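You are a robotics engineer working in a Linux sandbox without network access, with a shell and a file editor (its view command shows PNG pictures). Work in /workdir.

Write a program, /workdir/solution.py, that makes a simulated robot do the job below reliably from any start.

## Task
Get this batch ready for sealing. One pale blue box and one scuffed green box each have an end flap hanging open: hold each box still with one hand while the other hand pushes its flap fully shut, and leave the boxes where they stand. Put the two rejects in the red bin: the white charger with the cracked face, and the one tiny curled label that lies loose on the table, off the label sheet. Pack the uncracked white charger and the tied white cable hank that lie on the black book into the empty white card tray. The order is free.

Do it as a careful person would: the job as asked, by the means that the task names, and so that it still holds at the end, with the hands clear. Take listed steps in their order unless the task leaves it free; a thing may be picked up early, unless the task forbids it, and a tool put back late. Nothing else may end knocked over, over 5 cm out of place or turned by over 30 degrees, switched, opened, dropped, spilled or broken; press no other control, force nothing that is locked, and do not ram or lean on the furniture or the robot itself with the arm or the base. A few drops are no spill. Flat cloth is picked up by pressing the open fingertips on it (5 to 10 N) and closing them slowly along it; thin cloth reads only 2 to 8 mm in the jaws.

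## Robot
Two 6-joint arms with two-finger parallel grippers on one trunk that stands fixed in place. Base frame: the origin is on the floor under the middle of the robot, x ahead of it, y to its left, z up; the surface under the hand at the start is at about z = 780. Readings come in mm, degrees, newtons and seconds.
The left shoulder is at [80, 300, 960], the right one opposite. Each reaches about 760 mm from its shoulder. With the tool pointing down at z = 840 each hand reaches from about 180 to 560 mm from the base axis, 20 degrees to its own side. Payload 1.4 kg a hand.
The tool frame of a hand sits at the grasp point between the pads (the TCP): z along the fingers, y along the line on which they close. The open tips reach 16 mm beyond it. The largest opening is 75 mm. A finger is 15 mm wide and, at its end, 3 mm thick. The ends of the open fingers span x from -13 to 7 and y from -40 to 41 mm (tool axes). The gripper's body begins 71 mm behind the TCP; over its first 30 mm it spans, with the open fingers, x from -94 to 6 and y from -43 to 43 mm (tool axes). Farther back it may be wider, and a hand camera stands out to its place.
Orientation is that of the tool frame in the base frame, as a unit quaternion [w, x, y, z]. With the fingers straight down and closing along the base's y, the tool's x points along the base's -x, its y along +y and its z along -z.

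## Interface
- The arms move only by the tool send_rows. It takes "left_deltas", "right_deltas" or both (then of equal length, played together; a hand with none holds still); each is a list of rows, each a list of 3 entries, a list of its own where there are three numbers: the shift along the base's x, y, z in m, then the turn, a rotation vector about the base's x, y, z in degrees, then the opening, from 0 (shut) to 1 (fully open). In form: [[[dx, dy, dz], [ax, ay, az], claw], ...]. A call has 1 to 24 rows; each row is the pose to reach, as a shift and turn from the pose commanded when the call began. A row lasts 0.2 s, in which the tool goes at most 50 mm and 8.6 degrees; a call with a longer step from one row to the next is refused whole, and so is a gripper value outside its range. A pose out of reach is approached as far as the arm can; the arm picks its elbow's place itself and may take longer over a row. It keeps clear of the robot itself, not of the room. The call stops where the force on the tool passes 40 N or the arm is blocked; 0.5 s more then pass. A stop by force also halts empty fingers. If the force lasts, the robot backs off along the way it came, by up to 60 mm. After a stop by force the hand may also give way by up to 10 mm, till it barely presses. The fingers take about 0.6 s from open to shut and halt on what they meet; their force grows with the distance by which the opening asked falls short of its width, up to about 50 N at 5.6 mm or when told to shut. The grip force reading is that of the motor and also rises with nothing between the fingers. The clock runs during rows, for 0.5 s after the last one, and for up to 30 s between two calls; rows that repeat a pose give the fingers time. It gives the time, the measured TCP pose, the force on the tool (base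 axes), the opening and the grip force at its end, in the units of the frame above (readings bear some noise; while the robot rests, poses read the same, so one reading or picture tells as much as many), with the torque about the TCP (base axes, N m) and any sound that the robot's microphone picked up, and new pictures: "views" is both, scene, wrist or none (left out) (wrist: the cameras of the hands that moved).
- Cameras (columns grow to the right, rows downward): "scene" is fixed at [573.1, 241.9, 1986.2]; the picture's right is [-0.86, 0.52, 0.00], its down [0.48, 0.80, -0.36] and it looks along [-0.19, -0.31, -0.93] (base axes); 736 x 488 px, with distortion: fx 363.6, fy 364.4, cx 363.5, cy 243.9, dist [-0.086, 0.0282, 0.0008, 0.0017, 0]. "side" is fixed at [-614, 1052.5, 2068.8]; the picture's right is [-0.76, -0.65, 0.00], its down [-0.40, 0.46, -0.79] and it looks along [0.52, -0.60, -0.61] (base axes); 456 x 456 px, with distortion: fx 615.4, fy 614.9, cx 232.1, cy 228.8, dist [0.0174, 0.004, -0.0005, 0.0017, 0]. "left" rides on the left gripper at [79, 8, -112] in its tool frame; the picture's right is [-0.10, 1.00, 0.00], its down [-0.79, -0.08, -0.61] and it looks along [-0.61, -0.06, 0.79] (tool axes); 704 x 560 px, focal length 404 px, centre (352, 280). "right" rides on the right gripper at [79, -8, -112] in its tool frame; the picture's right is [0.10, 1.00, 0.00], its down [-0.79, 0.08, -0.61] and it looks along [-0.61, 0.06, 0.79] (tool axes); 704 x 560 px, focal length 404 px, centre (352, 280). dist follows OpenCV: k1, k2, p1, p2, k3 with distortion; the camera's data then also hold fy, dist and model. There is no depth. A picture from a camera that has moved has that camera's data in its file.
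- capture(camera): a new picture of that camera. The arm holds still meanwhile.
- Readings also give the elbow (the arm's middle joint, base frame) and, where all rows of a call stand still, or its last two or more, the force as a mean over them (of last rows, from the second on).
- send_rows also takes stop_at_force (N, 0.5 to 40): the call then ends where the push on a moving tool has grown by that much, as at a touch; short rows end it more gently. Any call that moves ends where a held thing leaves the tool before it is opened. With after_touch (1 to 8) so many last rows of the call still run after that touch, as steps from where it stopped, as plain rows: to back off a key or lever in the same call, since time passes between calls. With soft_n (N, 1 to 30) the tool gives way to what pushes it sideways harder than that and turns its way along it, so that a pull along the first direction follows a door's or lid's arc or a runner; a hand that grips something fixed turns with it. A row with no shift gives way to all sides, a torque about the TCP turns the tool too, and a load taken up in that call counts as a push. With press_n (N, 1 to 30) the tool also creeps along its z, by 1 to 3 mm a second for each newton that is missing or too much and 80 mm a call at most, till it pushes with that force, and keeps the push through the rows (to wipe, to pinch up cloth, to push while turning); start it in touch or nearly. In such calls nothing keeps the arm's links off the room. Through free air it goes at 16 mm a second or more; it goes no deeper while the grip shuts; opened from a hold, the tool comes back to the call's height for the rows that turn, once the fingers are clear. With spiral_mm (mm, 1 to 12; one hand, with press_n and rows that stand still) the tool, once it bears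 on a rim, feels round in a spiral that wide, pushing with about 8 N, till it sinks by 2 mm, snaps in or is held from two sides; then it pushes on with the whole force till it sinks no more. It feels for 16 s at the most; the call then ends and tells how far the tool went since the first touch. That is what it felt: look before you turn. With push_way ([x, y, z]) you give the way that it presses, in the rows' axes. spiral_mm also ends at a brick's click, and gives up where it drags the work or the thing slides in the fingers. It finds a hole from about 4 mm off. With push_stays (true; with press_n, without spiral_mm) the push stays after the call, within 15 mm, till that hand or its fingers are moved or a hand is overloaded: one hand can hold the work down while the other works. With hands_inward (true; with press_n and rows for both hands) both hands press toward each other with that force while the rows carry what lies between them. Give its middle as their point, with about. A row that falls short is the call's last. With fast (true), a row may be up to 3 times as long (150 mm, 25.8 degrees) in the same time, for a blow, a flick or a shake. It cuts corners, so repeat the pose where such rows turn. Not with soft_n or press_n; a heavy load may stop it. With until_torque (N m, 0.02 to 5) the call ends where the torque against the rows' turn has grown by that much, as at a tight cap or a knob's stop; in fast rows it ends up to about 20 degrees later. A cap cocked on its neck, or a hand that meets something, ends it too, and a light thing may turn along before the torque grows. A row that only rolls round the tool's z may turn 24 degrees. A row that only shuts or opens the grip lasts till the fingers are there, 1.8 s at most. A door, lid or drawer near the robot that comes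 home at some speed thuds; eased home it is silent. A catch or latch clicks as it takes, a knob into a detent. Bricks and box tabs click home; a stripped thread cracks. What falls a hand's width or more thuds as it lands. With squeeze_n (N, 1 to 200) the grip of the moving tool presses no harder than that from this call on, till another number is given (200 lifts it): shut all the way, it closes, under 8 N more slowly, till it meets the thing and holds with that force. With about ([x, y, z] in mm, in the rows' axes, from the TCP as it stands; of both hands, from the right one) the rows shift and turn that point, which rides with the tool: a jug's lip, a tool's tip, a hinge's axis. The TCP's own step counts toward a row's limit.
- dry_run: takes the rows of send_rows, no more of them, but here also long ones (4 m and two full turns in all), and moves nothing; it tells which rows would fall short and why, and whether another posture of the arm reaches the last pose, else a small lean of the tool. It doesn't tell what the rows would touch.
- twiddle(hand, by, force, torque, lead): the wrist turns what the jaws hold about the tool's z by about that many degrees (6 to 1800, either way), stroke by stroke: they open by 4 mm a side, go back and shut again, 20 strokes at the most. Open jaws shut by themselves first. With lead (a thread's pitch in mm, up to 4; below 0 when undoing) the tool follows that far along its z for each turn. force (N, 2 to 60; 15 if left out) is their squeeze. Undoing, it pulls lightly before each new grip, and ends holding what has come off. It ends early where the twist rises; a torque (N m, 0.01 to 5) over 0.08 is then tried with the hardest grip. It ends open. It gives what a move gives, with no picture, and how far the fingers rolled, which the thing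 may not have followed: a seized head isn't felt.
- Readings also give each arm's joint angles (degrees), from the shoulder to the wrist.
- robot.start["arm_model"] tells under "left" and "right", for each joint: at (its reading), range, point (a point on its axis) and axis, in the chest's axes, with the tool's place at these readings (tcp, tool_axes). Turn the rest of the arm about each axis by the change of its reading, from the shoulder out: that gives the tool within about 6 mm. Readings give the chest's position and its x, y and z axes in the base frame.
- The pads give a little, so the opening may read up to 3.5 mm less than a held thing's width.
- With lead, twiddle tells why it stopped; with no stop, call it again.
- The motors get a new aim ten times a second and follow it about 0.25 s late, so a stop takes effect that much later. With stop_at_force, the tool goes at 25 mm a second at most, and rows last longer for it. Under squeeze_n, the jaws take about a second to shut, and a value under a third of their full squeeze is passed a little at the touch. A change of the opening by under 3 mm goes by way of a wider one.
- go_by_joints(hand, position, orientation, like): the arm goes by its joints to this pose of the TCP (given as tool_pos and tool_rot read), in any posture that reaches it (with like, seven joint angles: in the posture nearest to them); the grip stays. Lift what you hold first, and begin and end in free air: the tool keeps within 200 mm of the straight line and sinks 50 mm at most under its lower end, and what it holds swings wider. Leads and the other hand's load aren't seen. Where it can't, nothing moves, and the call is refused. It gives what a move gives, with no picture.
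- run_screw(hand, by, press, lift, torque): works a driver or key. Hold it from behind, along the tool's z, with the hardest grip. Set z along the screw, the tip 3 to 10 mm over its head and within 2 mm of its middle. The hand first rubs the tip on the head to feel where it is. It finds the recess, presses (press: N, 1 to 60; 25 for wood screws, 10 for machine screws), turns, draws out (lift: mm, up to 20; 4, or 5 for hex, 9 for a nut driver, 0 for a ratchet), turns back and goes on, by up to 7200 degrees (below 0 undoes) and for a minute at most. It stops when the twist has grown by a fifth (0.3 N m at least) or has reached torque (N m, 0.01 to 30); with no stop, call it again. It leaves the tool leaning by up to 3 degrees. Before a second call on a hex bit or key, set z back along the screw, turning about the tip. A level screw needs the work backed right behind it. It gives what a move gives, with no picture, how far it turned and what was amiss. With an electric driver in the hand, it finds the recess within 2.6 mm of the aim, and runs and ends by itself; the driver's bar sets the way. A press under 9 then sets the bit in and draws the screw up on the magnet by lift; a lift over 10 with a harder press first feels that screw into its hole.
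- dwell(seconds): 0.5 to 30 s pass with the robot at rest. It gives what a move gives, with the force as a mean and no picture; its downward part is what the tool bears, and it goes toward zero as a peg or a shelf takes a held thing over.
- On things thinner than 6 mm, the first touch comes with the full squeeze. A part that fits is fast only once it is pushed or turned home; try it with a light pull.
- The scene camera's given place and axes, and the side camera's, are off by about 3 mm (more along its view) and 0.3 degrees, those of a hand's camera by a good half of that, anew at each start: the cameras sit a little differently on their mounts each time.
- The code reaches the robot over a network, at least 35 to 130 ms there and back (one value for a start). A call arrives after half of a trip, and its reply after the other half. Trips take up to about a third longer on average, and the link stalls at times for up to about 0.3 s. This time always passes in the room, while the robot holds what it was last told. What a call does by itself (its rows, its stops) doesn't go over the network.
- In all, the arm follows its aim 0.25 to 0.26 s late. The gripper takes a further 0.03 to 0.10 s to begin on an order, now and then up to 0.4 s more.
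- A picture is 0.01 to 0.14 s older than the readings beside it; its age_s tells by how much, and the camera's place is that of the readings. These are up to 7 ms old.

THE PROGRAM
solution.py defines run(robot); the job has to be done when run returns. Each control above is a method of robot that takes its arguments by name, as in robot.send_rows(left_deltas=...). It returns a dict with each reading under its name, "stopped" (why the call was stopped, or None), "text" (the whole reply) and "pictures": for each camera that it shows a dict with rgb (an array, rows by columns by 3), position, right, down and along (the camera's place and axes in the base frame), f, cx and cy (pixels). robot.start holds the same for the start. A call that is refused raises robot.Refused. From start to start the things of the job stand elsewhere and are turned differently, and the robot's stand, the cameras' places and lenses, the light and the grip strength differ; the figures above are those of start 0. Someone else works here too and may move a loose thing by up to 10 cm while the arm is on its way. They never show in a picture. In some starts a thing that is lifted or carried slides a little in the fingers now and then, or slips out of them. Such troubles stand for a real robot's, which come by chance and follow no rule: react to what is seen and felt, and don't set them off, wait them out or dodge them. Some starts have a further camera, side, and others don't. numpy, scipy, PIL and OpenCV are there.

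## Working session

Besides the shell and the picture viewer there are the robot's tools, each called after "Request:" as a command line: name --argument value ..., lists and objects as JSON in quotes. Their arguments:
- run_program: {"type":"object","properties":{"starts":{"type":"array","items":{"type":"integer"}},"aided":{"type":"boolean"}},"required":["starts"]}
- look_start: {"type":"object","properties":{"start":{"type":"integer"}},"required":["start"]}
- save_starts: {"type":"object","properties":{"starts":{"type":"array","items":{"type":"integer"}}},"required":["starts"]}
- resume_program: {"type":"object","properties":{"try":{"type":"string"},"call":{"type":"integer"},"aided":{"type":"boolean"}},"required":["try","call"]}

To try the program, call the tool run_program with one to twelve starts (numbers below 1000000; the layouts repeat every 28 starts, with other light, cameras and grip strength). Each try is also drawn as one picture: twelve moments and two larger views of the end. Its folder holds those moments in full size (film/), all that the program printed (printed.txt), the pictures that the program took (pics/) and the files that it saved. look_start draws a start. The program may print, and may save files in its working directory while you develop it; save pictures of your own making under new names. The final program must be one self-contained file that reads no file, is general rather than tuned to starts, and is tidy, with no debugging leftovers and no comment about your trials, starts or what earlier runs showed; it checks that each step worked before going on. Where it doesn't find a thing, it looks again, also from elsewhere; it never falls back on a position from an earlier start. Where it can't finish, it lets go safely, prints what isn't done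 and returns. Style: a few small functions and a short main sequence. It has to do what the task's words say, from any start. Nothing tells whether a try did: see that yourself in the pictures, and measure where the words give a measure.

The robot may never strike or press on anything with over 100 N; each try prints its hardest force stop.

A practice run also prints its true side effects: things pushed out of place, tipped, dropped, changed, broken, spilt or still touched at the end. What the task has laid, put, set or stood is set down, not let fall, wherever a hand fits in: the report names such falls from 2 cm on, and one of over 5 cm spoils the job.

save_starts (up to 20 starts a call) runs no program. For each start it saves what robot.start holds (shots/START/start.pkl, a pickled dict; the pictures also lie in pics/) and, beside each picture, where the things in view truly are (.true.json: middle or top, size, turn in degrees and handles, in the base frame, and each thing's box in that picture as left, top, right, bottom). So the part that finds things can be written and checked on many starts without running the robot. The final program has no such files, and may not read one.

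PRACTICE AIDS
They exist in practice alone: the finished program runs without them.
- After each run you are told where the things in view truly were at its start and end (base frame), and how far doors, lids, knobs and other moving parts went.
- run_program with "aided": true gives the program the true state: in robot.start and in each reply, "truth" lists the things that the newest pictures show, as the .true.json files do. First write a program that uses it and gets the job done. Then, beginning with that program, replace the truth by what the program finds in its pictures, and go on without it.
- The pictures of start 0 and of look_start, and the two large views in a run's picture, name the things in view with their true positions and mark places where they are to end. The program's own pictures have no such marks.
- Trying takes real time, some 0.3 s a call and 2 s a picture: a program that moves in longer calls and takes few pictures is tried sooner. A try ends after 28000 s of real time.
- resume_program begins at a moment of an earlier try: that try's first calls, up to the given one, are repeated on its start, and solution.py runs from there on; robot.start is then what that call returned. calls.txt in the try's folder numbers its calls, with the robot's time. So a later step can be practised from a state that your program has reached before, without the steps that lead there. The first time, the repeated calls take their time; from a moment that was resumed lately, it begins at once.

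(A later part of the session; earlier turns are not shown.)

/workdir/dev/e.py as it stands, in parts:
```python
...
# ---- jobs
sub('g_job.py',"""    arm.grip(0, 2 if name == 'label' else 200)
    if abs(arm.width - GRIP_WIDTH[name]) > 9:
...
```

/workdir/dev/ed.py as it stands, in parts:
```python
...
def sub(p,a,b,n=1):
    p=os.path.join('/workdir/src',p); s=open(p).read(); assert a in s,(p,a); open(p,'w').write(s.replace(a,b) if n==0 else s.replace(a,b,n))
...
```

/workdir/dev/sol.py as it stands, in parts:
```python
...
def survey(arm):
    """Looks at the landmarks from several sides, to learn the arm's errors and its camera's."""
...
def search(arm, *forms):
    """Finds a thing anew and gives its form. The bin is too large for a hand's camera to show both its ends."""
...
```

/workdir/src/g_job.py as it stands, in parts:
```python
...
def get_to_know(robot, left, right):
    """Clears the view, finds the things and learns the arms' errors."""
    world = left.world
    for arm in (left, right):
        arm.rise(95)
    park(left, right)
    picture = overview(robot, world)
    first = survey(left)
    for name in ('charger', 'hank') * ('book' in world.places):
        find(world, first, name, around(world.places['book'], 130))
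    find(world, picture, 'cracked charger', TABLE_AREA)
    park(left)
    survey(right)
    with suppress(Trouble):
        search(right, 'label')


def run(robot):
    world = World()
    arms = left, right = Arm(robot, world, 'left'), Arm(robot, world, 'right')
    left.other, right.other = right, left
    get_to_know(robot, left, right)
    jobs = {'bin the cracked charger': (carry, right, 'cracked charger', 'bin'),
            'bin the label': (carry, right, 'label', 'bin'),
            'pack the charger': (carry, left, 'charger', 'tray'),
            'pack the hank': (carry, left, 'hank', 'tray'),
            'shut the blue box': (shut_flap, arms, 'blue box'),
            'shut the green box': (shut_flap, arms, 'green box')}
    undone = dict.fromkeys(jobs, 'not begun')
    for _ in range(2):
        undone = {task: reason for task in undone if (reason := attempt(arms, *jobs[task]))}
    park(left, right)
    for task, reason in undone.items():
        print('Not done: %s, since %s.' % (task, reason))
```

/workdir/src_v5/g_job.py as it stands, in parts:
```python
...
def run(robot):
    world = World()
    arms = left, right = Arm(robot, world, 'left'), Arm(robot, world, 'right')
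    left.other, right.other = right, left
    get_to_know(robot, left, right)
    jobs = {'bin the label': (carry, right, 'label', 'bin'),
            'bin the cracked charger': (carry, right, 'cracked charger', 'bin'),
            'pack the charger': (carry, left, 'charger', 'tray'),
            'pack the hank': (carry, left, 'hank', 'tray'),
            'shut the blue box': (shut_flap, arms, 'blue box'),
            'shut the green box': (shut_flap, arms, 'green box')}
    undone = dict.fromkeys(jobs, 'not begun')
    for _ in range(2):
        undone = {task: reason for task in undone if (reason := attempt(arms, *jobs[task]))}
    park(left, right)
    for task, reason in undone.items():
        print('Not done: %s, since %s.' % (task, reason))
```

```bash
cd /workdir; cat src/c_est.py; sed -n 1,140p src/a_geo.py
```

```text
# ---------------------------------------------------------------- what is known

LANDMARKS = ('blue box', 'green box', 'book', 'tray', 'bin')
# Spread of an arm's errors: joint offsets, shift and tilt of its base, then a turn and a shift
# that hold only near the present pose.
ARM_SPREAD = (2, 2, 2, 2.5, 2.5, 3.5, 8, 8, 6, .5, .5, .3, .3, .3, 1.2, 1.2, 1.2)
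SCENE_SPREAD = (.3, .3, .3, 3, 3, 5)
# Edges of an open finger, with y counted from its pad.
FINGER_EDGES = np.array([[(5.1, 3.5, 15), (5.1, 5.9, 2.3)], [(5.1, 6.5, -2.7), (4.1, 11.7, -16.7)],
                         [(4.1, 15.4, -24.7), (4.1, 21.2, -38.7)], [(-5.9, .5, 16.3), (-15.9, .3, 4.3)],
                         [(-18.9, .5, 1.3), (-35.9, 1.8, -15.7)]])
RACK_EDGES = np.array([[(4.1, -30, -62.4), (4.1, -20, -62.4)], [(4.1, -35.1, -66.7), (4.1, -35.2, -71.7)]])


def outline(name):
    """Five points on each short piece of a thing's edges."""
    middle, piece = np.concatenate([edges(b, 20)[:2] + [[b.centre], [0 * UP]] for b in SHAPES[name]], 1)
    distinct = np.unique((middle / 3).round(), axis=0, return_index=True)[1]
    return np.linspace(middle - .8 * piece, middle + .8 * piece, 5, axis=1)[distinct]


OUTLINES = {name: outline(name) for name in LANDMARKS}


def corrected(hand, pose, error):
    """The true pose of a hand that reads this pose."""
    joints = [(point, axis * angle) for (point, axis), angle in zip(joint_lines(hand, *pose), error)]
    position, axes = swung(pose, [(root(hand), np.r_[error[9:11], 0])] + joints)
    return position + error[6:9] + error[14:17], turn(error[11:14]) @ axes


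def across(pixels):
    """Unit normals, in the picture, of pieces of edge."""
    along = pixels[..., -1, :] - pixels[..., 0, :]
    return (along[..., ::-1] * (-1, 1) / (norm(along)[..., None] + 1e-9))[..., None, :]


def edge_strength(picture, pixels, gap):
    normal = across(pixels) * gap
    step = (picture.sample(pixels + normal) - picture.sample(pixels - normal)).mean(-2)
    return norm(step * (1, 2, 2))


def mount_shift(hand, picture):
    """How far a hand's camera sits from its given place, by a picture of its open fingers."""
    side = SIDE[hand]
    ends = np.concatenate([(FINGER_EDGES + (0, 37.5, 0)) * (1, s, 1) for s in (-1, 1)]
                          + [(RACK_EDGES + (0, 37.5, 0)) * (1, side, 1)])
    points = np.linspace(ends[:, 0], ends[:, 1], 6, axis=1)

    def score(shifts):
        strength = edge_strength(picture, picture.project(points - shifts[:, None, None]), gap)
        return np.nan_to_num(strength / (strength + .3)).sum(1) - .004 * norm(shifts) ** 2

    seeds = grid(*[span(4, 2)] * 3)
    for step, gap, count in ((1, 4, 20), (.4, 2, 5), (.15, 1.2, 1)):
        seeds = climb(score, seeds, np.full(3, step))[0][:count]
    return seeds[0]


class World:
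    """The places of things and the errors of arms and scene camera, in one Kalman filter."""

    def __init__(self):
        spreads = {'left': ARM_SPREAD, 'right': ARM_SPREAD, 'scene': SCENE_SPREAD,
                   **dict.fromkeys(LANDMARKS, (12, 12, 4))}
        ends = np.cumsum([len(s) for s in spreads.values()])
        self.slot = {name: np.arange(end - len(s), end) for (name, s), end in zip(spreads.items(), ends)}
        self.spread = np.concatenate(list(spreads.values()))
        self.state, self.cov = np.zeros(ends[-1]), np.diag(self.spread ** 2)
        self.places, self.bases, self.trace = {}, {}, None
        self.flaps = dict.fromkeys(FLAPS, HANGING)

    def forget(self, index, keep=0.):
        """Lets entries of the state lose part or all of their certainty."""
        self.cov[index] *= keep
        self.cov[:, index] *= keep
        self.cov[index, index] += (1 - keep ** 2) * self.spread[index] ** 2

    def arm_moved(self, hand, before, after):
        way = norm(after[0] - before[0]) / 200 + norm(turn_between(before[1], after[1])) / 50
        self.state[self.slot[hand][11:]] *= np.exp(-way)
        self.forget(self.slot[hand][11:], np.exp(-way))

    def put(self, name, place):
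        """Notes a thing's place. What lies on it or in it goes along."""
        for other in list(GRIP_WIDTH) * (name in SUPPORTS):
            if self.holds(name, other):
                spin = place[2] - self.places[name][2]
                self.places[other] = place + rot('z', spin) @ (self.places[other] - self.places[name])
        self.places[name] = np.array(place)
        self.bases[name] = self.support(name, np.array([place]))[0]
        if name in LANDMARKS:
            self.state[self.slot[name]] = place
            self.forget(self.slot[name])

    def lose(self, name, point):
        """Drops a thing's place, and notes where to begin looking for it."""
        self.places.pop(name, None)
        self.trace = point[:2]

    def point(self, name, local=(0, 0, 0)):
        """A point of a thing, given in its own axes."""
        x, y, yaw = self.places[name]
        return np.asarray(local) @ rot('z', yaw).T + (x, y, self.bases[name])

    def blocks(self, name):
        return placed(shape(name, self.flaps.get(name, 0)), self.places[name], self.bases[name])

    def beside(self, name, points):
        """How far points lie beside a thing, seen from above; below 0 over it."""
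        gaps = np.full(len(points), np.inf)
        for b in self.blocks(name) if name in self.places else ():
            gaps = np.minimum(gaps, distance(np.c_[points[:, :2], np.full(len(points), b.centre[2])], b))
        return gaps

    def holds(self, container, name):
        return name in self.places and self.beside(container, self.places[name][None])[0] < 0

    def support(self, name, points):
        """The height of what a thing would lie on at these points. Over an edge it lies aslant."""
        return TABLE + sum(rise * np.clip(1 - (self.beside(under, points) - 4) / size(name)[0], 0, 1)
                           for under, rise in SUPPORTS.items() if name in GRIP_WIDTH) + 0 * points[:, 0]

    def obstacles(self):
        """Blocks to stay clear of. What the fingertips may come down on is set a little lower."""
        found = ROOM
        for name, place in self.places.items():
            blocks = SOLIDS.get(name, shape(name, self.flaps.get(name, 0)))
            found = found + placed(blocks, place, self.bases[name])
        return found

    def true_pose(self, hand, reading):
        return corrected(hand, reading, self.state[self.slot[hand]])

    def reading(self, hand, pose):
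        """What a hand reads in a true pose."""
        position, axes = pose
        for _ in range(3):
            reached = self.true_pose(hand, (position, axes))
            position, axes = position + pose[0] - reached[0], pose[1] @ inverse(reached[1]) @ axes
        return position, axes

    def visible_edges(self, picture):
        """For each landmark, the pieces of edge that the picture should show."""
        everything = [b for name in self.places for b in self.blocks(name)]
        pieces = {}
        for name in (n for n in LANDMARKS if n in self.places):
            points = self.point(name, OUTLINES[name])
            pixels = picture.project(points)
            shown = np.isfinite(picture.sample(pixels)).all((1, 2)) & (norm(pixels[:, 0] - pixels[:, 4]) > 3)
            shown &= (points[:, 2] - picture.position) @ picture.axes[:, 2] > 30
            shown &= ~np.any([hidden(points[:, 2], picture.position, b) for b in everything], 0)
            pieces[name] = OUTLINES[name][shown]
        return pieces

    def observe(self, picture, camera, aim):
        """Matches the landmarks' edges in a picture. aim gives its camera's pose for an error."""
        def pixels(state):
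            picture.position, picture.axes = aim(state[self.slot[camera]])
            points = [np.zeros((0, 5, 3))]
            for name, local in pieces.items():
                x, y, yaw = state[self.slot[name]]
                points.append(local @ rot('z', yaw).T + (x, y, TABLE))
            return picture.project(np.concatenate(points))

        def slopes(state):
            result, here = np.zeros((len(pixels(state)), 2, len(state))), pixels(state)[:, 2]
            for i in np.concatenate([self.slot[name] for name in (camera,) + LANDMARKS]):
                result[..., i] = (pixels(state + 1e-3 * (np.arange(len(state)) == i))[:, 2] - here) / 1e-3
            return result

        state, share = self.state, 0
        for stage in range(3):
            picture.position, picture.axes = aim(state[self.slot[camera]])
            pieces = self.visible_edges(picture)
            if len(pixels(state)) < 8:
                break
            slope = slopes(state)
            if stage == 0:
                spread = np.median(np.sqrt(np.einsum('nij,jk,nik->n', slope, self.cov, slope)))
                if spread > 6:
                    state = state + rough_fit(picture, pixels(state), slope, self.cov, spread)
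                continue
            for reach in ((min(2 * spread + 3, 10), 5), (4, 3))[stage - 1]:
                state, cov, share = self.fine_fit(picture, pixels(state), slope, state, reach)
        if share > .4:
            self.state, self.cov = state, cov
            self.places.update({n: state[self.slot[n]] for n in LANDMARKS if n in self.places})
        picture.position, picture.axes = aim(self.state[self.slot[camera]])
        return share > .4

    def fine_fit(self, picture, pixels, slope, state, reach):
        """One robust filter step toward the strongest edges within reach; also the share that fits."""
        offsets, normal = span(reach, .25), across(pixels)
        strength = np.nan_to_num(edge_strength(picture, pixels + offsets[:, None, None, None] * normal, 1))
        best = (strength * np.exp(-.5 * (offsets[:, None] / reach) ** 2)).argmax(0)
        trust = strength.max(0) ** 2 / (strength.max(0) ** 2 + .02)
        slope = (normal @ slope)[:, 0]
        wanted = offsets[best] + slope @ (state - self.state)
        for _ in range(4):
            miss = wanted - slope @ (state - self.state)
            weight = .5 * trust / (1 + (3 * miss / reach) ** 2)
            cov = np.linalg.inv(np.linalg.inv(self.cov) + slope.T @ (slope * weight[:, None]))
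            state = self.state + cov @ slope.T @ (weight * wanted)
        return state, (cov + cov.T) / 2, np.mean((abs(miss) < 1.5) & (trust > .3))


def rough_fit(picture, pixels, slope, cov, spread):
    """The change of state, among random ones, that lays the most pieces on edges."""
    scale = np.linalg.cholesky(cov)
    modes = scale @ np.linalg.svd(slope.reshape(-1, len(cov)) @ scale, full_matrices=False)[2][:6].T
    rng = np.random.default_rng(0)
    draws = rng.normal(size=(12000, 6)) * 1.3
    for gap in (8, 5, 3):
        scores = []
        for part in np.array_split(draws, len(draws) // 1000):
            shifts = np.einsum('nij,dj->dni', slope @ modes, part)[:, :, None]
            strength = edge_strength(picture, pixels[:, ::4] + shifts, gap)
            scores.append(np.nan_to_num(strength / (strength + .3), nan=.25).sum(1) - .15 * norm(part) ** 2)
        best = draws[np.argsort(-np.concatenate(scores))[:40]]
        draws = np.r_[best, np.repeat(best, 100, 0) + rng.normal(size=(4000, 6)) * min(gap / spread, .5)]
    return modes @ best[0]


"""Shuts two box flaps, bins two rejects and packs a tray.

Lengths are in mm and angles in degrees. A pose is a pair (position, rotation matrix); a
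thing's place is (x, y, yaw). Things are found by matching block models to the pictures, and
the same matches correct the arms' readings, so all plans are made in true poses.
"""
import copy
import itertools
from collections import namedtuple
from contextlib import suppress
from functools import partial

import cv2
import numpy as np
from scipy.ndimage import gaussian_filter
from scipy.spatial import cKDTree
from scipy.spatial.transform import Rotation

TABLE = 780.
UP = np.array([0., 0., 1.])
SIDE = {'left': 1, 'right': -1}


class Trouble(Exception):
    """A step did not work; its job may be tried again."""


class Missing(Trouble):
    """A thing shows nowhere."""


# ---------------------------------------------------------------- geometry

def rot(axes, *angles):
    """Rotation matrices for turns about successive, moving axes."""
    angles = np.stack(np.broadcast_arrays(*angles), -1).astype(float)
    matrices = Rotation.from_euler(axes.upper(), angles.reshape(-1, len(axes)), degrees=True)
    return matrices.as_matrix().reshape(angles.shape[:-1] + (3, 3))


def turn(vector):
    return Rotation.from_rotvec(vector, degrees=True).as_matrix()


def inverse(axes):
    return np.swapaxes(axes, -1, -2)


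def turn_between(a, b):
    return Rotation.from_matrix(b @ inverse(a)).as_rotvec(degrees=True)


def apply(matrices, vectors):
    return (matrices @ np.asarray(vectors, float)[..., None])[..., 0]


def wrap(angle, period=360):
    return (angle + period / 2) % period - period / 2


def norm(vectors):
    return np.linalg.norm(vectors, axis=-1)


def grid(*axes):
    return np.stack(np.meshgrid(*axes, indexing='ij'), -1).reshape(-1, len(axes)).astype(float)


def span(limit, step):
    count = int(limit / step + 1e-6)
    return np.arange(-count, count + 1) * float(step)


def azimuth(vector):
    return np.degrees(np.arctan2(vector[..., 1], vector[..., 0]))


# ---------------------------------------------------------------- the things, as blocks

# Tones are (brightness, blueness, redness). A colour gives weights under which it stands out
# by about 1, its tone beside the table's, and how far that tone may stray.
WHITE = (.9, 1.5, 0), (.6, .21, -.05), (1.1, .2, .2)
BLACK = (-.5, 3.2, 0), (-.5, .23, -.06), (.7, .2, .2)
BLUE = (.25, 1.25, -1.9), (.6, .35, -.2), (1.5, .25, .15)
GREEN = (.2, -1.3, -1.5), (.3, -.42, -.26), (1.5, .35, .2)
RED = (0, 0, 1.3), (-.3, -.2, .8), (1.5, .5, .5)

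Block = namedtuple('Block', 'centre half axes colour dip rounding', defaults=[0, .01])
Flap = namedtuple('Flap', 'hinge length sense colour tab')


def block(x, y, z, colour=None, hinge=(0, 0, 0), angle=0):
    """A block over the given ranges (one number: from -n to n), turned about a hinge along x."""
    low, high = np.array([(-r, r) if np.isscalar(r) else r for r in (x, y, z)], float).T
    axes = rot('x', angle)
    return Block(hinge + axes @ ((low + high) / 2), (high - low) / 2, axes, colour)


def placed(blocks, place, base=TABLE):
    axes = rot('z', place[2])
    return [b._replace(centre=axes @ b.centre + (*place[:2], base), axes=axes @ b.axes) for b in blocks]


def strand(a, b):
    return placed([block(norm(b - a) / 2, 2, (2, 14), WHITE)], (*(a + b) / 2, azimuth(b - a)), 0)[0]


def folded_label(angle, height):
    """The label's two halves, printed side up at angle 0, with their fold at this height."""
    return [block(6, y, 0, WHITE, (0, 0, height), angle + curl) for y, curl in (((0, 9), 0), ((-9, 0), -64))]


CHARGER = block(22.8, 25.7, (.2, 25.8), WHITE)._replace(rounding=5)
PINS = block(10.5, 44, (12, 14))
ON_EDGE = block(12.8, 24.3, (.2, 48.5), WHITE)._replace(rounding=5)
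BIN_WALLS = [block(72, (-114, 110), (0, 4)), block(74, (104, 114), (0, 125)), block(72, (-114, -110), (0, 65)),
             *[block(x, (-115, 110), (0, 125)) for x in ((-74, -70), (70, 74))],
             *[block(x, (-117, -112), (0, 125)) for x in ((-74, -58), (58, 74))]]
SHAPES = {
    'blue box': [block(41.5, 66.5, (0, 61), BLUE)],
    'green box': [block(58.5, 75.5, (1.5, 35), GREEN), block(58.5, (-44.5, -4.5), (35, 35), WHITE)],
    'blue stack': [block(89, 67, (0, 122), BLUE)],
    'green stack': [block(58.5, 75.5, (0, 72), GREEN)],
    'book': [block(74.4, 105.2, (1.5, 12.6), BLACK)],
    'sheet': [block(70, 98.5, (0, .4), WHITE)],
    'tray': [block(54.5, 61, (0, 27), WHITE)],
    'bin': [block(73, 115, (0, 125), RED)._replace(dip=60)],
    **dict.fromkeys(('charger', 'cracked charger'), [CHARGER]),
    **dict.fromkeys(('charger on edge', 'cracked charger on edge'), [ON_EDGE]),
    'hank': [strand(side * a, side * b) for side in grid((-1, 1), (-1, 1))
             for a, b in (((6, 6), (9.7, 25)), ((9.7, 25), (2.5, 42)))],
    'label': folded_label(0, 0),
    'label face down': folded_label(212, 4.8),
}
FLAPS = {'blue box': Flap((0, -66.5, 0), 60, 1, WHITE, 13),
         'green box': Flap((0, -75.5, 34.5), 33.7, -1, GREEN, 0)}
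HANGING = 50.
# Things that do not look the same after half a turn.
ONE_WAY = (*FLAPS, 'label')
# The things to carry: as they lie at first, and as they may lie after a fall.
```

```bash
cd /workdir/dev; python3 - <<'E'
from ed import *
sub('g_job.py',"""    survey(right)
    with suppress(Trouble):
        search(right, 'label')
""","""    survey(right)
""")
sub('g_job.py',"""    jobs = {'bin the cracked charger': (carry, right, 'cracked charger', 'bin'),
            'bin the label': (carry, right, 'label', 'bin'),
""","""    jobs = {'bin the label': (carry, right, 'label', 'bin'),
            'bin the cracked charger': (carry, right, 'cracked charger', 'bin'),
""")
E
sh mk.sh; sed -n 140,300p ../src/a_geo.py; cat ../src/b_vis.py
```

```text
# The things to carry: as they lie at first, and as they may lie after a fall.
FORMS = {'charger': ('charger', 'charger on edge'), 'hank': ('hank',),
         'cracked charger': ('cracked charger', 'cracked charger on edge'), 'label': ('label', 'label face down')}
REJECTS = FORMS['cracked charger'] + FORMS['label']
GRIP_WIDTH = {'charger': 46, 'cracked charger': 46, 'charger on edge': 26, 'cracked charger on edge': 26,
              'hank': 18, 'label': 12, 'label face down': 12}
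SUPPORTS = {'book': 13, 'tray': 2, 'bin': 4}
# What the hands keep clear of, where that differs from what the cameras see.
SOLIDS = {
    'blue stack': [block(99, 77, (0, 125))],
    'green stack': [block(67, 84, (0, 76))],
    'book': [block(75, 105, (-20, 8))],
    'tray': [block(x, 67, (-20, 27)) for x in ((-60, -52), (52, 60))]
            + [block(60, y, (-20, 27)) for y in ((-67, -59), (59, 67))],
    'bin': [wall._replace(half=wall.half + (3, 3, 0)) for wall in BIN_WALLS[1:]],
    **dict.fromkeys(('charger', 'cracked charger'), [CHARGER, PINS]),
    **dict.fromkeys(('charger on edge', 'cracked charger on edge'), [ON_EDGE, block(1, 44, (12, 34))]),
    'hank': [block(11, 43, (1, 15))],
    'sheet': [],
}
ROOM = [block(2000, 2000, (0, TABLE - 5)), block((-100, 180), 430, (TABLE, 900))]


def shape(name, flap_angle=HANGING):
    if name not in FLAPS or flap_angle < 1:
        return SHAPES[name]
    hinge, length, sense, colour, tab = FLAPS[name]
    half, hung = SHAPES[name][0].half[0] - 1.5, (colour, hinge, sense * flap_angle)
    flap = [block(half, .3, sorted((0, sense * length)), *hung)]
    return SHAPES[name] + flap + [block(half - 2, (0, tab), (length, length), *hung)] * (tab > 0)


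def size(name):
    """Half width, half length and height of a thing."""
    return np.max([abs(b.centre) + abs(b.axes) @ b.half for b in SHAPES[name]], 0)


def distance(points, b):
    """Signed distance of points from a block."""
    over = abs((points - b.centre) @ b.axes) - b.half
    return norm(np.maximum(over, 0)) + np.minimum(over.max(-1), 0)


def edges(b, spacing):
    """Short pieces of a block's edges: middle, half of the piece, and the two faces' normals."""
    pieces = []
    for k, s, t in itertools.product(range(3), (-1, 1), (-1, 1)):
        along, one, two = np.roll(np.eye(3), -k, 0) * [[1], [s], [t]]
        count = int(np.ceil(2 * b.half[k] / spacing)) if b.half[k] > 2 else 0
        for i in range(count):
            middle = (one + two + along * ((2 * i + 1) / count - 1)) * b.half
            middle[2] -= b.dip * ((k, s, t) == (0, -1, 1))
            pieces.append((middle, along * b.half / count, one, two))
    return np.array(pieces).transpose(1, 0, 2)


def hidden(points, eye, b):
    """Whether a block lies between the eye and each point."""
    start = (eye - b.centre) @ b.axes
    ray = (points - eye) @ b.axes + 1e-9
    cuts = (np.array([-1, 1])[:, None, None] * np.maximum(b.half - 1, .01) - start) / ray
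    enter, leave = cuts.min(0).max(-1), cuts.max(0).min(-1)
    return (enter < leave) & (enter < .99) & (leave > 0)


# ---------------------------------------------------------------- the arms

DOWN = np.diag([-1., 1., -1.])
WRIST = np.array([-44.2, 0., -166.1])
TIP = np.array([2., 0., 16.])
UPPER_ARM, FOREARM, NECK = 264., 252.2, 74.
# How the joints give, in N mm a degree, from the shoulder out.
STIFFNESS = (1400, 1400, 1400, 210, 175, 175)


def root(hand):
    return np.array([60., 300. * SIDE[hand], 960.])


def facing(heading, tilt=0, lean=0):
    """The tool's axes when it points down, is tilted toward a heading and leans along its jaws."""
    return rot('zxy', heading, lean, -np.asarray(tilt)) @ DOWN


def arm_coords(hand, position, axes):
    """The wrist's bearing, radius and height, then its pitch, yaw and roll."""
    wrist = position + axes @ WRIST - root(hand)
    bearing = azimuth(wrist)
    angles = Rotation.from_matrix(rot('z', -bearing) @ axes @ DOWN).as_euler('YXZ', degrees=True)
    return np.concatenate([np.stack([bearing, norm(wrist[..., :2]), wrist[..., 2]], -1),
                           angles * (-1, 1, 1)], -1)


def arm_pose(hand, coords):
    bearing, radius, height, pitch, yaw, roll = np.asarray(coords, float).T
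    axes = rot('z', bearing) @ rot('yxz', -pitch, yaw, roll) @ DOWN
    wrist = apply(rot('z', bearing), np.stack([radius, 0 * radius, height], -1))
    return root(hand) + wrist - axes @ WRIST, axes


def arm_plane(coords):
    """Distance from shoulder to neck, and the slopes of upper arm and forearm from upright."""
    pitch = np.radians(coords[..., 3])
    out, up = coords[..., 1] - 20 - NECK * np.sin(pitch), coords[..., 2] + NECK * np.cos(pitch)
    reach = np.hypot(out, up)
    bend = np.arccos(np.clip((reach ** 2 - UPPER_ARM ** 2 - FOREARM ** 2) / (2 * UPPER_ARM * FOREARM), -1, 1))
    upper = np.arctan2(out, up) - np.arctan2(FOREARM * np.sin(bend), UPPER_ARM + FOREARM * np.cos(bend))
    return reach, np.degrees(upper), np.degrees(upper + bend)


def slack(coords):
    """How far, in degrees or mm, the arm stays from its nearest limit."""
    reach, upper, fore = arm_plane(coords)
    return np.min([512 - reach, 150 - (fore - upper), 87 - abs(166.2 - coords[..., 3] - fore),
                   85 - abs(coords[..., 4]), 116 - abs(coords[..., 5]), 110 - abs(coords[..., 0])], 0)


def joint_lines(hand, position, axes):
    """A point on each joint's axis, and that axis, from the shoulder out."""
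    coords = arm_coords(hand, position, axes)
    plane = rot('z', coords[..., 0])
    neck = plane @ rot('y', -coords[..., 3])
    shoulder, wrist = root(hand) + 20 * plane[..., 0], position + axes @ WRIST
    elbow = shoulder + UPPER_ARM * (plane @ rot('y', arm_plane(coords)[1]))[..., 2]
    return [(root(hand), UP), (shoulder, plane[..., 1]), (elbow, plane[..., 1]),
            (wrist + NECK * neck[..., 2], plane[..., 1]), (wrist, neck[..., 0]), (wrist, axes[..., 2])]


def swung(pose, lines):
    """A pose after turns about lines, each a point and a rotation vector, from the shoulder out."""
    position, axes = pose
    for point, vector in reversed(lines):
        spin = turn(vector)
        position, axes = point + apply(spin, position - point), spin @ axes
    return position, axes


def pressing(hand, pose, force):
    """The pose to ask for so that the soft joints press the fingertips straight down in this one."""
    tip = pose[0] + pose[1] @ TIP
    return swung(pose, [(point, axis * (np.cross(tip - point, -force * UP) * axis).sum(-1, keepdims=True) / stiffness)
                        for (point, axis), stiffness in zip(joint_lines(hand, *pose), STIFFNESS)])


def finger_sections(depths):
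    """Rear edge, front edge and thickness of a finger at these depths along the tool's z."""
    return zip(depths, np.interp(depths, (-55, -25, 0, 16), (-95, -44, -18, -4)),
               np.full(len(depths), 6.), np.interp(depths, (-55, -25, -3, 16), (26, 15.5, 6.5, 3.3)))


def hand_hulls(width):
    """Corners of the convex parts of the hand that its own camera sees."""
    fingers = [np.array([(x, side * (width / 2 + y), z) for z, *xs, thick in finger_sections(depths)
                         for x in xs for y in (0, thick)])
               for depths in ((17, -10), (-10, -55)) for side in (-1, 1)]
    return fingers + [grid((-95, 6), (-width / 2 - 26, width / 2 + 26), (-55, -70)),
                      grid((-95, 7), (-46, 46), (-62, -100))]


# ---------------------------------------------------------------- pictures

class Picture:
    """A picture as (brightness, blueness, redness) with its camera's pose and lens."""

    def __init__(self, data):
        self.position = np.array(data['position'], float)
        self.axes = np.array([data[k] for k in ('right', 'down', 'along')], float).T
        self.focal = np.array([data['f'], data.get('fy', data['f'])])
        self.centre = np.array([data['cx'], data['cy']])
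        self.dist = data.get('dist', np.zeros(5))
        red, green, blue = np.log(data['rgb'].astype(np.float32) + 10).transpose(2, 0, 1)
        tones = np.dstack([(red + green + blue) / 3, blue - (red + green) / 2, red - green])
        self.tones = cv2.GaussianBlur(tones, (0, 0), .6)

    def project(self, points):
        seen = (points - self.position) @ self.axes
        depth = np.maximum(seen[..., 2], 1e-3)
        x, y = np.clip(seen[..., 0] / depth, -2, 2), np.clip(seen[..., 1] / depth, -2, 2)
        k1, k2, p1, p2, k3 = self.dist
        r = x * x + y * y
        gain = 1 + r * (k1 + r * (k2 + r * k3)) + 2 * (p1 * y + p2 * x)
        return self.centre + self.focal * np.stack([x * gain + p2 * r, y * gain + p1 * r], -1)

    def sample(self, pixels):
        """Tones at these pixels; nan where the picture shows nothing."""
        flat = pixels.reshape(-1, 2).astype(np.float32) - .5
        sheet = np.resize(flat, (len(flat) // 2048 + 1, 2048, 2))
        tones = cv2.remap(self.tones, sheet, None, cv2.INTER_LINEAR, borderValue=(np.nan,) * 3)
        return tones.reshape(-1, 3)[:len(flat)].reshape(pixels.shape[:-1] + (3,))

    def at(self, points):
        return self.sample(self.project(points))

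    def blank(self, points, margin):
        """Blanks out the part of the picture that these points cover."""
        hull = cv2.convexHull(self.project(points).astype(np.int32))
        mask = cv2.fillConvexPoly(np.zeros(self.tones.shape[:2], np.uint8), hull, 1)
        self.tones[cv2.polylines(mask, [hull], True, 1, 2 * margin) > 0] = np.nan

    def pixel_size(self, point):
        return norm(point - self.position) / self.focal[0]


def table_tone(pictures):
    """The tone that bare table has in these pictures of one camera."""
    points = grid(np.arange(300, 900, 8), span(450, 8), [TABLE])
    tones = np.concatenate([picture.at(points) for picture in pictures])
    tones = tones[np.isfinite(tones[:, 0])]
    return np.median(tones[tones[:, 1] < np.percentile(tones[:, 1], 60)], 0)


def match(tones, colour):
    return np.exp(-(((tones - colour[..., 1, :]) / colour[..., 2, :]) ** 2).sum(-1))


def probes(blocks, gap):
    """Points just inside and outside the blocks' free edges, normals as long as the rounding, colour."""
    found = []
    for b in blocks:
        middle, piece, one, two = edges(b, np.sqrt(blocks[0].half[:2].max()) * 2)
        keep = abs(piece @ b.axes[2]) < .99 * norm(piece)
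        for other in blocks:
            if not np.allclose(other.axes, b.axes):
                keep &= distance(middle @ b.axes.T + b.centre, other) > other.half[0] / 20
        inner = middle - (one + two) * np.minimum(gap, b.half)
        outer = middle + (one + two) * gap
        turned = np.stack([inner, outer, one * b.rounding, two * b.rounding], 1) @ b.axes.T
        turned[:, :2] += b.centre
        found.append(np.concatenate([turned, np.tile(b.colour, (len(middle), 1, 1))], 1)[keep])
    return np.concatenate(found)


def likeness(picture, pairs, places, base):
    """How well, up to 1, the outline of a thing shows at each of these places."""
    (inner, outer, one, two), colour = pairs[:, :4].transpose(1, 0, 2), pairs[:, 4:]
    axes = rot('z', places[:, 2])
    origin = np.c_[places[:, :2], np.broadcast_to(base, len(places))][:, None]
    sight = (picture.position - origin) @ axes - (inner + outer) / 2
    a, b = ((sight * normal).sum(-1, keepdims=True) for normal in (one, two))
    outline, rounded = (a * b < 0)[..., 0], (abs(b) * one + abs(a) * two) / np.hypot(a, b) - one - two
    within, without = (picture.at((p + rounded) @ inverse(axes) + origin) for p in (inner, outer))
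    shows = np.tanh(2.5 * ((within - without) * colour[:, 0]).sum(-1)) * (.4 + .6 * match(within, colour))
    return (np.nan_to_num(shows, nan=.15) * outline).sum(1) / outline.sum(1)


def label_likeness(picture, halves, gap, places, base):
    """How well, up to 1, the picture fits the look of the folded label at each of these places."""
    points, axes = grid(span(11, gap), span(14, gap), [2]), rot('z', places[:, 2])
    origin = np.c_[places[:, :2], np.broadcast_to(base, len(places))][:, None]
    eye, look = (picture.position - origin) @ axes, 0
    for half, sense in zip(halves, (1, -1)):
        start, ray = (eye - half.centre) @ half.axes, (points - eye) @ half.axes
        hit = start - ray * start[..., 2:] / ray[..., 2:]
        inset = np.minimum(half.half[0] - abs(hit[..., 0]), half.half[1] - sense * hit[..., 1])
        cover = np.clip(np.minimum(inset, half.half[1] + sense * hit[..., 1]) / gap + .5, 0, 1)
        face = np.sign(start[..., 2])
        frame = (face > 0) * np.exp(-(inset - 1.5) ** 2 / gap) / np.sqrt(max(gap, 1))
        look = look + cover * (face * half.axes[2, 2] * (1 - 1.3 * frame) - look)
    pale = picture.at(points @ inverse(axes) + origin) @ (1, 1, -1)
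    shown = np.isfinite(pale).all(1)
    look, pale = (values - values.mean(1, keepdims=True) for values in (look, np.nan_to_num(pale)))
    return shown * (look * pale).sum(1) / norm(look) / np.hypot(norm(pale), .04 * np.sqrt(len(points)))


def climb(score, seeds, steps, rounds=3):
    """Moves each seed to its best neighbour a few times; gives seeds and scores, best first."""
    moves = grid(*[(0, -1, 1)] * len(steps)) * steps
    for _ in range(rounds):
        tried = seeds[:, None] + moves
        scores = score(tried.reshape(-1, len(steps))).reshape(len(seeds), -1)
        seeds = tried[np.arange(len(seeds)), scores.argmax(1)]
    order = np.argsort(-scores.max(1))
    return seeds[order], scores.max(1)[order]


def around(place, reach, swing=180):
    """An area: the lowest and the highest x, y and yaw."""
    return np.r_[place, 0][:3] + np.outer((-1, 1), (reach, reach, swing))


def inside(area, places):
    return ((area[0] <= places) & (places <= area[1])).all(-1)


def ticks(area, *steps):
    """Evenly spaced values along each of an area's axes."""
    return [(low + high) / 2 + span((high - low) / 2, step) for low, high, step in zip(*area, steps)]


def spots(picture, name, area, base, step):
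    """The likeliest middles of a thing in an area: where its colour stands out."""
    xs, ys = ticks(area, step, step)
    points = grid(xs, ys, [0])
    points[:, 2] = base(points) + size(name)[2] / 2
    colour, tones = np.array(SHAPES[name][0].colour), picture.at(points)
    tone = np.tanh(3 * tones @ colour[0] * match(tones, colour)).reshape(len(xs), len(ys))
    shown = np.isfinite(tone)

    def blurred(width):
        weight = gaussian_filter(shown.astype(float), width / step)
        return gaussian_filter(np.nan_to_num(tone), width / step) / np.maximum(weight, .05)

    width = np.sqrt(size(name)[:2].prod())
    return points[np.argsort((blurred(1.5 * width) - blurred(.5 * width)).ravel()), :2]


def locate(picture, name, area, base, flap_angle, allowed):
    """The best place for a thing in an area, and its likeness there."""
    blocks, radius = shape(name, flap_angle), norm(size(name)[:2])
    finest = picture.pixel_size(np.r_[area.mean(0)[:2], TABLE])
    gap = max(np.sqrt(size(name)[:2].min()) * .9, finest)

    def scorer(gap):
        fit = (partial(label_likeness, picture, blocks, gap) if 'label' in name
               else partial(likeness, picture, probes(blocks, gap)))
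        return lambda places: np.where(inside(area, places), fit(places, base(places)), -1)

    middles = spots(picture, name, area, base, gap)
    middles = middles[allowed(middles)][:3000 if name == 'hank' else 400 if 'label' in name else 600]
    yaws = ticks(area, gap, gap, np.degrees(1.5 * gap / radius))[2]
    yaws = yaws[(yaws < yaws[0] + 180) | (name in ONE_WAY)]
    places = np.c_[np.repeat(middles, len(yaws), 0), np.tile(yaws, len(middles))]
    if not len(places):
        return area.mean(0), 0
    scores = np.concatenate(list(map(scorer(gap), np.array_split(places, len(places) // 2000 + 1))))
    seeds = places[np.argsort(-scores)[:300]]
    for count, part in ((100, .6), (30, .35), (8, .2), (1, .1)):
        steps = np.array([1, 1, np.degrees(1 / radius)]) * gap * part * .7
        seeds, scores = climb(scorer(max(gap * part, finest)), seeds, steps)
        distinct = np.sort(np.unique((seeds / (gap, gap, 30)).round(), axis=0, return_index=True)[1])
        seeds, scores = seeds[distinct[:count]], scores[distinct[:count]]
    return seeds[0], scores[0]


def locate_bin(picture, area):
    """The place in an area at which the bin's walls cover just what is red, and how well they do."""
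    xs, ys = ticks(area + [[-300], [300]], 4, 4)
    points = grid(xs, ys, [TABLE + 60])
    red = np.nan_to_num(np.clip((picture.at(points)[:, 2] - .3) * 8, -1, 1))
    walls = np.array([b.centre + b.half * grid(*[(-1, 1)] * 3) for b in BIN_WALLS])

    def cover(place):
        rays = walls @ rot('z', place[2]).T + (*place[:2], TABLE) - picture.position
        cast = picture.position + rays * (TABLE + 60 - picture.position[2]) / np.minimum(rays[..., 2:], -5)
        mask = np.zeros((len(xs), len(ys)), np.uint8)
        for wall in ((cast - points[0])[..., 1::-1] * 4).astype(np.int32, order='C'):
            cv2.fillConvexPoly(mask, cv2.convexHull(wall), 1, shift=4)
        return red[mask.ravel() > 0].sum() / max(red[red > 0].sum(), 1000)

    def score(places):
        return np.array([cover(place) if inside(area, place) else -1 for place in places])

    x, y = np.median(points[red == red.max(), :2], 0)
    seeds = np.unique(np.clip(grid(x + span(50, 50), y + span(50, 50), ticks(area, 4, 4, 20)[2]), *area), axis=0)
    seeds = seeds[np.argsort(-score(seeds))]
    for step, count in ((16, 12), (8, 6), (4, 3), (2, 2)):
        seeds, scores = climb(score, seeds[:count], np.array([1, 1, .5]) * step)
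    return seeds[0], scores[0]


def specks(picture, area):
    """Small pale spots on bare table, the clearest first."""
    points = grid(*ticks(area, 2, 2), [TABLE + 2])
    pale = np.nan_to_num(picture.at(points) @ (1, 1, 1))
    points, pale = points[pale > .1], pale[pale > .1]
    for offset in apply(rot('z', np.arange(0, 360, 30)), (16, 0, 0)):
        around = np.nan_to_num(picture.at(points + offset), nan=1)
        keep = (pale - around @ (1, 1, 1) > .15) & (norm(around[:, 1:]) < .13)
        points, pale = points[keep], pale[keep]
    found = []
    for point in points[np.argsort(-pale), :2]:
        if all(norm(point - other) > 20 for other in found):
            found.append(point)
    return found
```

Request:
run_program --starts '[37,38,42,32]'

```text
start 37: the program ran to its end; ended at 506 s after 226 calls; force stops 0; side effects: none; picture: runs/032_start37/film.png
truly, at the start (base frame, mm): unsealed speaker box middle [570.0, -160.0, 811.0], turned -90.0 degrees; flap of the unsealed speaker box middle [479.0, -160.0, 801.0], turned to 51.4 degrees (shut 0.0, open 70.0); scuffed charger box middle [420.0, 10.0, 799.0], turned 0.0 degrees; flap of the scuffed charger box middle [420.0, -78.0, 802.0], turned to 47.6 degrees (shut 0.0, open 70.0); cracked wall charger middle [547.0, -281.0, 793.0], turned 76.0 degrees; reject bin top [419.0, -446.0, 784.0], turned -177.0 degrees; curled stray label middle [480.0, -300.0, 780.0], turned -90.0 degrees; wall charger middle [511.0, 366.0, 806.0], turned 78.0 degrees; card tray inside top [588.0, 38.0, 782.0], turned 156.0 degrees; tied cable hank middle [524.0, 279.0, 801.0], turned 174.0 degrees; curled stray label end middle [474.0, -300.0, 784.0], turned to -64.0 degrees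 (shut 0.0, open 90.0); reject bin middle [419.0, -446.0, 842.0], turned -177.0 degrees; tally book middle [550.0, 320.0, 786.0], turned 0.0 degrees; rear flap of the scuffed charger box middle [420.0, 84.0, 796.0], turned to 0.0 degrees (shut 0.0, open 70.0); flap of the sealed charger box marked b middle [698.0, -269.0, 799.0], turned to 0.0 degrees (shut 0.0, open 70.0); seal end of the sealed speaker box marked f middle [711.0, -382.0, 903.0], turned to 90.0 degrees (shut 0.0, open 90.0)
truly, at the end (base frame, mm): unsealed speaker box middle [574.0, -161.0, 811.0], turned -90.0 degrees; flap of the unsealed speaker box middle [508.0, -160.0, 812.0], turned to -0.0 degrees (shut 0.0, open 70.0); scuffed charger box middle [420.0, 10.0, 799.0], turned 0.0 degrees; flap of the scuffed charger box middle [420.0, -64.0, 796.0], turned to 0.0 degrees (shut 0.0, open 70.0); cracked wall charger middle [417.0, -423.0, 797.0], turned 2.0 degrees; reject bin top [419.0, -446.0, 784.0], turned -177.0 degrees; wall charger middle [605.0, 56.0, 797.0], turned 77.0 degrees; card tray inside top [588.0, 38.0, 782.0], turned 156.0 degrees; tied cable hank middle [574.0, 10.0, 791.0], turned 60.0 degrees; reject bin middle [419.0, -446.0, 842.0], turned -177.0 degrees
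truly, parts that move: flap of the unsealed speaker box turns from 0 (shut) to 70 (open) degrees: 51.4 at the start, -0 to 51.4 on the way, -0 at the end; flap of the scuffed charger box turns from 0 (shut) to 70 (open) degrees: 47.6 at the start, -0 to 47.9 on the way, 0 at the end; curled stray label end turns from 0 (shut) to 90 (open) degrees: -64 at the start, -104.7 to -64 on the way, -104.6 at the end; rear flap of the scuffed charger box turns from 0 (shut) to 70 (open) degrees: 0 at the start, 0 to 0 on the way, 0 at the end; flap of the sealed charger box marked b turns from 0 (shut) to 70 (open) degrees: 0 at the start, 0 to 0 on the way, 0 at the end; seal end of the sealed speaker box marked f turns from 0 (shut) to 90 (open) degrees: 90 at the start, 90 to 90 on the way, 90 at the end; flap of the loosely sealed speaker box turns from 0 (shut) to 70 (open) degrees: -0 at the start, -0 to -0 on the way, -0 at the end; end of the label in the first column of the first  turns from 0 (shut) to 90 (open) degrees: -0 at the start, -0 to -0 on the way, -0 at the end

start 38: the program ran to its end; ended at 524 s after 248 calls; force stops 0; side effects: none; picture: runs/032_start38/film.png
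truly, at the start (base frame, mm): unsealed speaker box middle [570.0, -60.0, 811.0], turned -90.0 degrees; flap of the unsealed speaker box middle [479.0, -60.0, 801.0], turned to 51.4 degrees (shut 0.0, open 70.0); scuffed charger box middle [420.0, 110.0, 799.0], turned 0.0 degrees; flap of the scuffed charger box middle [420.0, 22.0, 802.0], turned to 47.6 degrees (shut 0.0, open 70.0); cracked wall charger middle [602.0, -213.0, 793.0], turned -15.0 degrees; reject bin top [528.0, -414.0, 784.0], turned -127.0 degrees; wall charger middle [512.0, 416.0, 806.0], turned -76.0 degrees; card tray inside top [572.0, 147.0, 782.0], turned -77.0 degrees; tied cable hank middle [603.0, 352.0, 801.0], turned -3.0 degrees; rear flap of the scuffed charger box middle [420.0, 184.0, 796.0], turned to 0.0 degrees (shut 0.0, open 70.0); reject bin middle [528.0, -414.0, 842.0], turned -127.0 degrees; card tray middle [420.0, 110.0, 796.0], turned 0.0 degrees; tally book middle [550.0, 420.0, 786.0], turned 0.0 degrees; card tray middle [572.0, 147.0, 793.0], turned -77.0 degrees; pocket speaker middle [576.0, -60.0, 805.0], turned -90.0 degrees; flap of the sealed speaker box marked f middle [708.0, -281.0, 874.0], turned to -0.0 degrees (shut 0.0, open 70.0)
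truly, at the end (base frame, mm): unsealed speaker box middle [575.0, -60.0, 811.0], turned -91.0 degrees; flap of the unsealed speaker box middle [510.0, -59.0, 812.0], turned to -0.0 degrees (shut 0.0, open 70.0); scuffed charger box middle [420.0, 110.0, 799.0], turned 0.0 degrees; flap of the scuffed charger box middle [420.0, 36.0, 796.0], turned to 0.0 degrees (shut 0.0, open 70.0); cracked wall charger middle [504.0, -397.0, 797.0], turned 58.0 degrees; reject bin top [528.0, -414.0, 784.0], turned -127.0 degrees; wall charger middle [548.0, 150.0, 797.0], turned -166.0 degrees; card tray inside top [571.0, 147.0, 782.0], turned -77.0 degrees; tied cable hank middle [606.0, 157.0, 791.0], turned 15.0 degrees
truly, parts that move: flap of the unsealed speaker box turns from 0 (shut) to 70 (open) degrees: 51.4 at the start, -0 to 51.6 on the way, -0 at the end; flap of the scuffed charger box turns from 0 (shut) to 70 (open) degrees: 47.6 at the start, -0 to 47.9 on the way, 0 at the end; rear flap of the scuffed charger box turns from 0 (shut) to 70 (open) degrees: 0 at the start, 0 to 0 on the way, 0 at the end; flap of the sealed speaker box marked f turns from 0 (shut) to 70 (open) degrees: -0 at the start, -0 to -0 on the way, -0 at the end; seal end of the sealed speaker box marked f turns from 0 (shut) to 90 (open) degrees: 90 at the start, 90 to 90 on the way, 90 at the end; flap of the loosely sealed speaker box turns from 0 (shut) to 70 (open) degrees: -0 at the start, -0 to -0 on the way, -0 at the end; flap of the sealed speaker box marked d turns from 0 (shut) to 70 (open) degrees: 0 at the start, 0 to 0 on the way, 0 at the end; flap of the sealed speaker box marked e turns from 0 (shut) to 70 (open) degrees: 0 at the start, 0 to 0 on the way, 0 at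 the end

start 42: the program ran to its end; ended at 922 s after 336 calls; force stops 0; side effects: label stray is still touched; picture: runs/032_start42/film.png
truly, at the start (base frame, mm): unsealed speaker box middle [570.0, -110.0, 811.0], turned -90.0 degrees; flap of the unsealed speaker box middle [479.0, -110.0, 801.0], turned to 51.4 degrees (shut 0.0, open 70.0); scuffed charger box middle [420.0, 60.0, 799.0], turned 0.0 degrees; flap of the scuffed charger box middle [420.0, -28.0, 802.0], turned to 47.6 degrees (shut 0.0, open 70.0); cracked wall charger middle [526.0, -216.0, 793.0], turned -162.0 degrees; reject bin top [483.0, -430.0, 784.0], turned 161.0 degrees; curled stray label middle [480.0, -250.0, 780.0], turned -90.0 degrees; wall charger middle [514.0, 407.0, 806.0], turned -127.0 degrees; card tray inside top [600.0, 33.0, 782.0], turned -121.0 degrees; tied cable hank middle [587.0, 324.0, 801.0], turned 116.0 degrees; rear flap of the scuffed charger box middle [420.0, 134.0, 796.0], turned to 0.0 degrees (shut 0.0, open 70.0); curled stray label end middle [474.0, -250.0, 784.0], turned to -64.0 degrees (shut 0.0, open 90.0); tally book middle [550.0, 370.0, 786.0], turned 0.0 degrees; reject bin middle [483.0, -430.0, 842.0], turned 161.0 degrees; card tray middle [420.0, 60.0, 796.0], turned 0.0 degrees; pocket speaker middle [576.0, -110.0, 805.0], turned -90.0 degrees
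truly, at the end (base frame, mm): unsealed speaker box middle [575.0, -111.0, 811.0], turned -90.0 degrees; flap of the unsealed speaker box middle [510.0, -111.0, 812.0], turned to 0.0 degrees (shut 0.0, open 70.0); scuffed charger box middle [420.0, 61.0, 799.0], turned 0.0 degrees; flap of the scuffed charger box middle [420.0, -13.0, 796.0], turned to 0.0 degrees (shut 0.0, open 70.0); cracked wall charger middle [492.0, -388.0, 797.0], turned 158.0 degrees; reject bin top [483.0, -430.0, 784.0], turned 161.0 degrees; curled stray label middle [144.0, -536.0, 954.0], turned -102.0 degrees; wall charger middle [580.0, 25.0, 797.0], turned -125.0 degrees; card tray inside top [602.0, 34.0, 782.0], turned -121.0 degrees; tied cable hank middle [630.0, 53.0, 791.0], turned 69.0 degrees; curled stray label end middle [152.0, -534.0, 954.0], turned to -18.8 degrees (shut 0.0, open 90.0); reject bin middle [483.0, -430.0, 842.0], turned 161.0 degrees
truly, parts that move: flap of the unsealed speaker box turns from 0 (shut) to 70 (open) degrees: 51.4 at the start, -0 to 51.7 on the way, 0 at the end; flap of the scuffed charger box turns from 0 (shut) to 70 (open) degrees: 47.6 at the start, -0 to 47.8 on the way, 0 at the end; rear flap of the scuffed charger box turns from 0 (shut) to 70 (open) degrees: 0 at the start, 0 to 0 on the way, 0 at the end; curled stray label end turns from 0 (shut) to 90 (open) degrees: -64 at the start, -130 to 82.5 on the way, -18.8 at the end; flap of the sealed speaker box marked f turns from 0 (shut) to 70 (open) degrees: -0 at the start, -0 to -0 on the way, -0 at the end; flap of the sealed charger box marked c turns from 0 (shut) to 70 (open) degrees: 0 at the start, 0 to 0 on the way, 0 at the end; end of the label in the first column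 of the first  turns from 0 (shut) to 90 (open) degrees: -0 at the start, -0 to -0 on the way, -0 at the end; end of the label in the first column of the second turns from 0 (shut) to 90 (open) degrees: 0 at the start, 0 to 0 on the way, 0 at the end
Not done: bin the label, since the label was not found.

start 32: the program ran to its end; ended at 693 s after 305 calls; force stops 0; side effects: none; picture: runs/032_start32/film.png
truly, at the start (base frame, mm): unsealed speaker box middle [570.0, -210.0, 811.0], turned -90.0 degrees; flap of the unsealed speaker box middle [479.0, -210.0, 801.0], turned to 51.4 degrees (shut 0.0, open 70.0); scuffed charger box middle [420.0, -40.0, 799.0], turned 0.0 degrees; flap of the scuffed charger box middle [420.0, -128.0, 802.0], turned to 47.6 degrees (shut 0.0, open 70.0); cracked wall charger middle [532.0, -370.0, 793.0], turned -15.0 degrees; reject bin top [502.0, -577.0, 784.0], turned 144.0 degrees; curled stray label middle [480.0, -350.0, 780.0], turned -90.0 degrees; wall charger middle [596.0, 219.0, 806.0], turned -74.0 degrees; card tray inside top [578.0, 36.0, 782.0], turned -159.0 degrees; tied cable hank middle [515.0, 207.0, 801.0], turned -169.0 degrees; curled stray label end middle [474.0, -350.0, 784.0], turned to -64.0 degrees (shut 0.0, open 90.0); tally book middle [550.0, 270.0, 786.0], turned 0.0 degrees; pocket speaker middle [576.0, -210.0, 805.0], turned -90.0 degrees; rear flap of the scuffed charger box middle [420.0, 34.0, 796.0], turned to 0.0 degrees (shut 0.0, open 70.0); reject bin middle [502.0, -577.0, 842.0], turned 144.0 degrees; flap of the sealed charger box marked c middle [702.0, -321.0, 832.0], turned to 0.0 degrees (shut 0.0, open 70.0)
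truly, at the end (base frame, mm): unsealed speaker box middle [573.0, -210.0, 811.0], turned -90.0 degrees; flap of the unsealed speaker box middle [507.0, -210.0, 812.0], turned to -0.0 degrees (shut 0.0, open 70.0); scuffed charger box middle [420.0, -40.0, 799.0], turned 0.0 degrees; flap of the scuffed charger box middle [420.0, -113.0, 796.0], turned to 0.0 degrees (shut 0.0, open 70.0); cracked wall charger middle [524.0, -592.0, 797.0], turned -26.0 degrees; reject bin top [502.0, -577.0, 784.0], turned 144.0 degrees; wall charger middle [564.0, 55.0, 797.0], turned -71.0 degrees; card tray inside top [580.0, 34.0, 782.0], turned -159.0 degrees; tied cable hank middle [594.0, 1.0, 791.0], turned -69.0 degrees; reject bin middle [502.0, -577.0, 842.0], turned 144.0 degrees
truly, parts that move: flap of the unsealed speaker box turns from 0 (shut) to 70 (open) degrees: 51.4 at the start, -0 to 51.5 on the way, -0 at the end; flap of the scuffed charger box turns from 0 (shut) to 70 (open) degrees: 47.6 at the start, -0 to 47.9 on the way, 0 at the end; curled stray label end turns from 0 (shut) to 90 (open) degrees: -64 at the start, -64 to -0 on the way, -0 at the end; rear flap of the scuffed charger box turns from 0 (shut) to 70 (open) degrees: 0 at the start, 0 to 0 on the way, 0 at the end; flap of the sealed charger box marked c turns from 0 (shut) to 70 (open) degrees: 0 at the start, 0 to 0 on the way, 0 at the end; flap of the sealed charger box marked b turns from 0 (shut) to 70 (open) degrees: 0 at the start, 0 to 0 on the way, 0 at the end; flap of the sealed speaker box marked f turns from 0 (shut) to 70 (open) degrees: -0 at the start, -0 to -0 on the way, -0 at the end; end of the label in the first column of the first  turns from 0 (shut) to 90 (open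) degrees: -0 at the start, -0 to -0 on the way, -0 at the end
Not done: bin the label, since the label slipped from the fingers.
```

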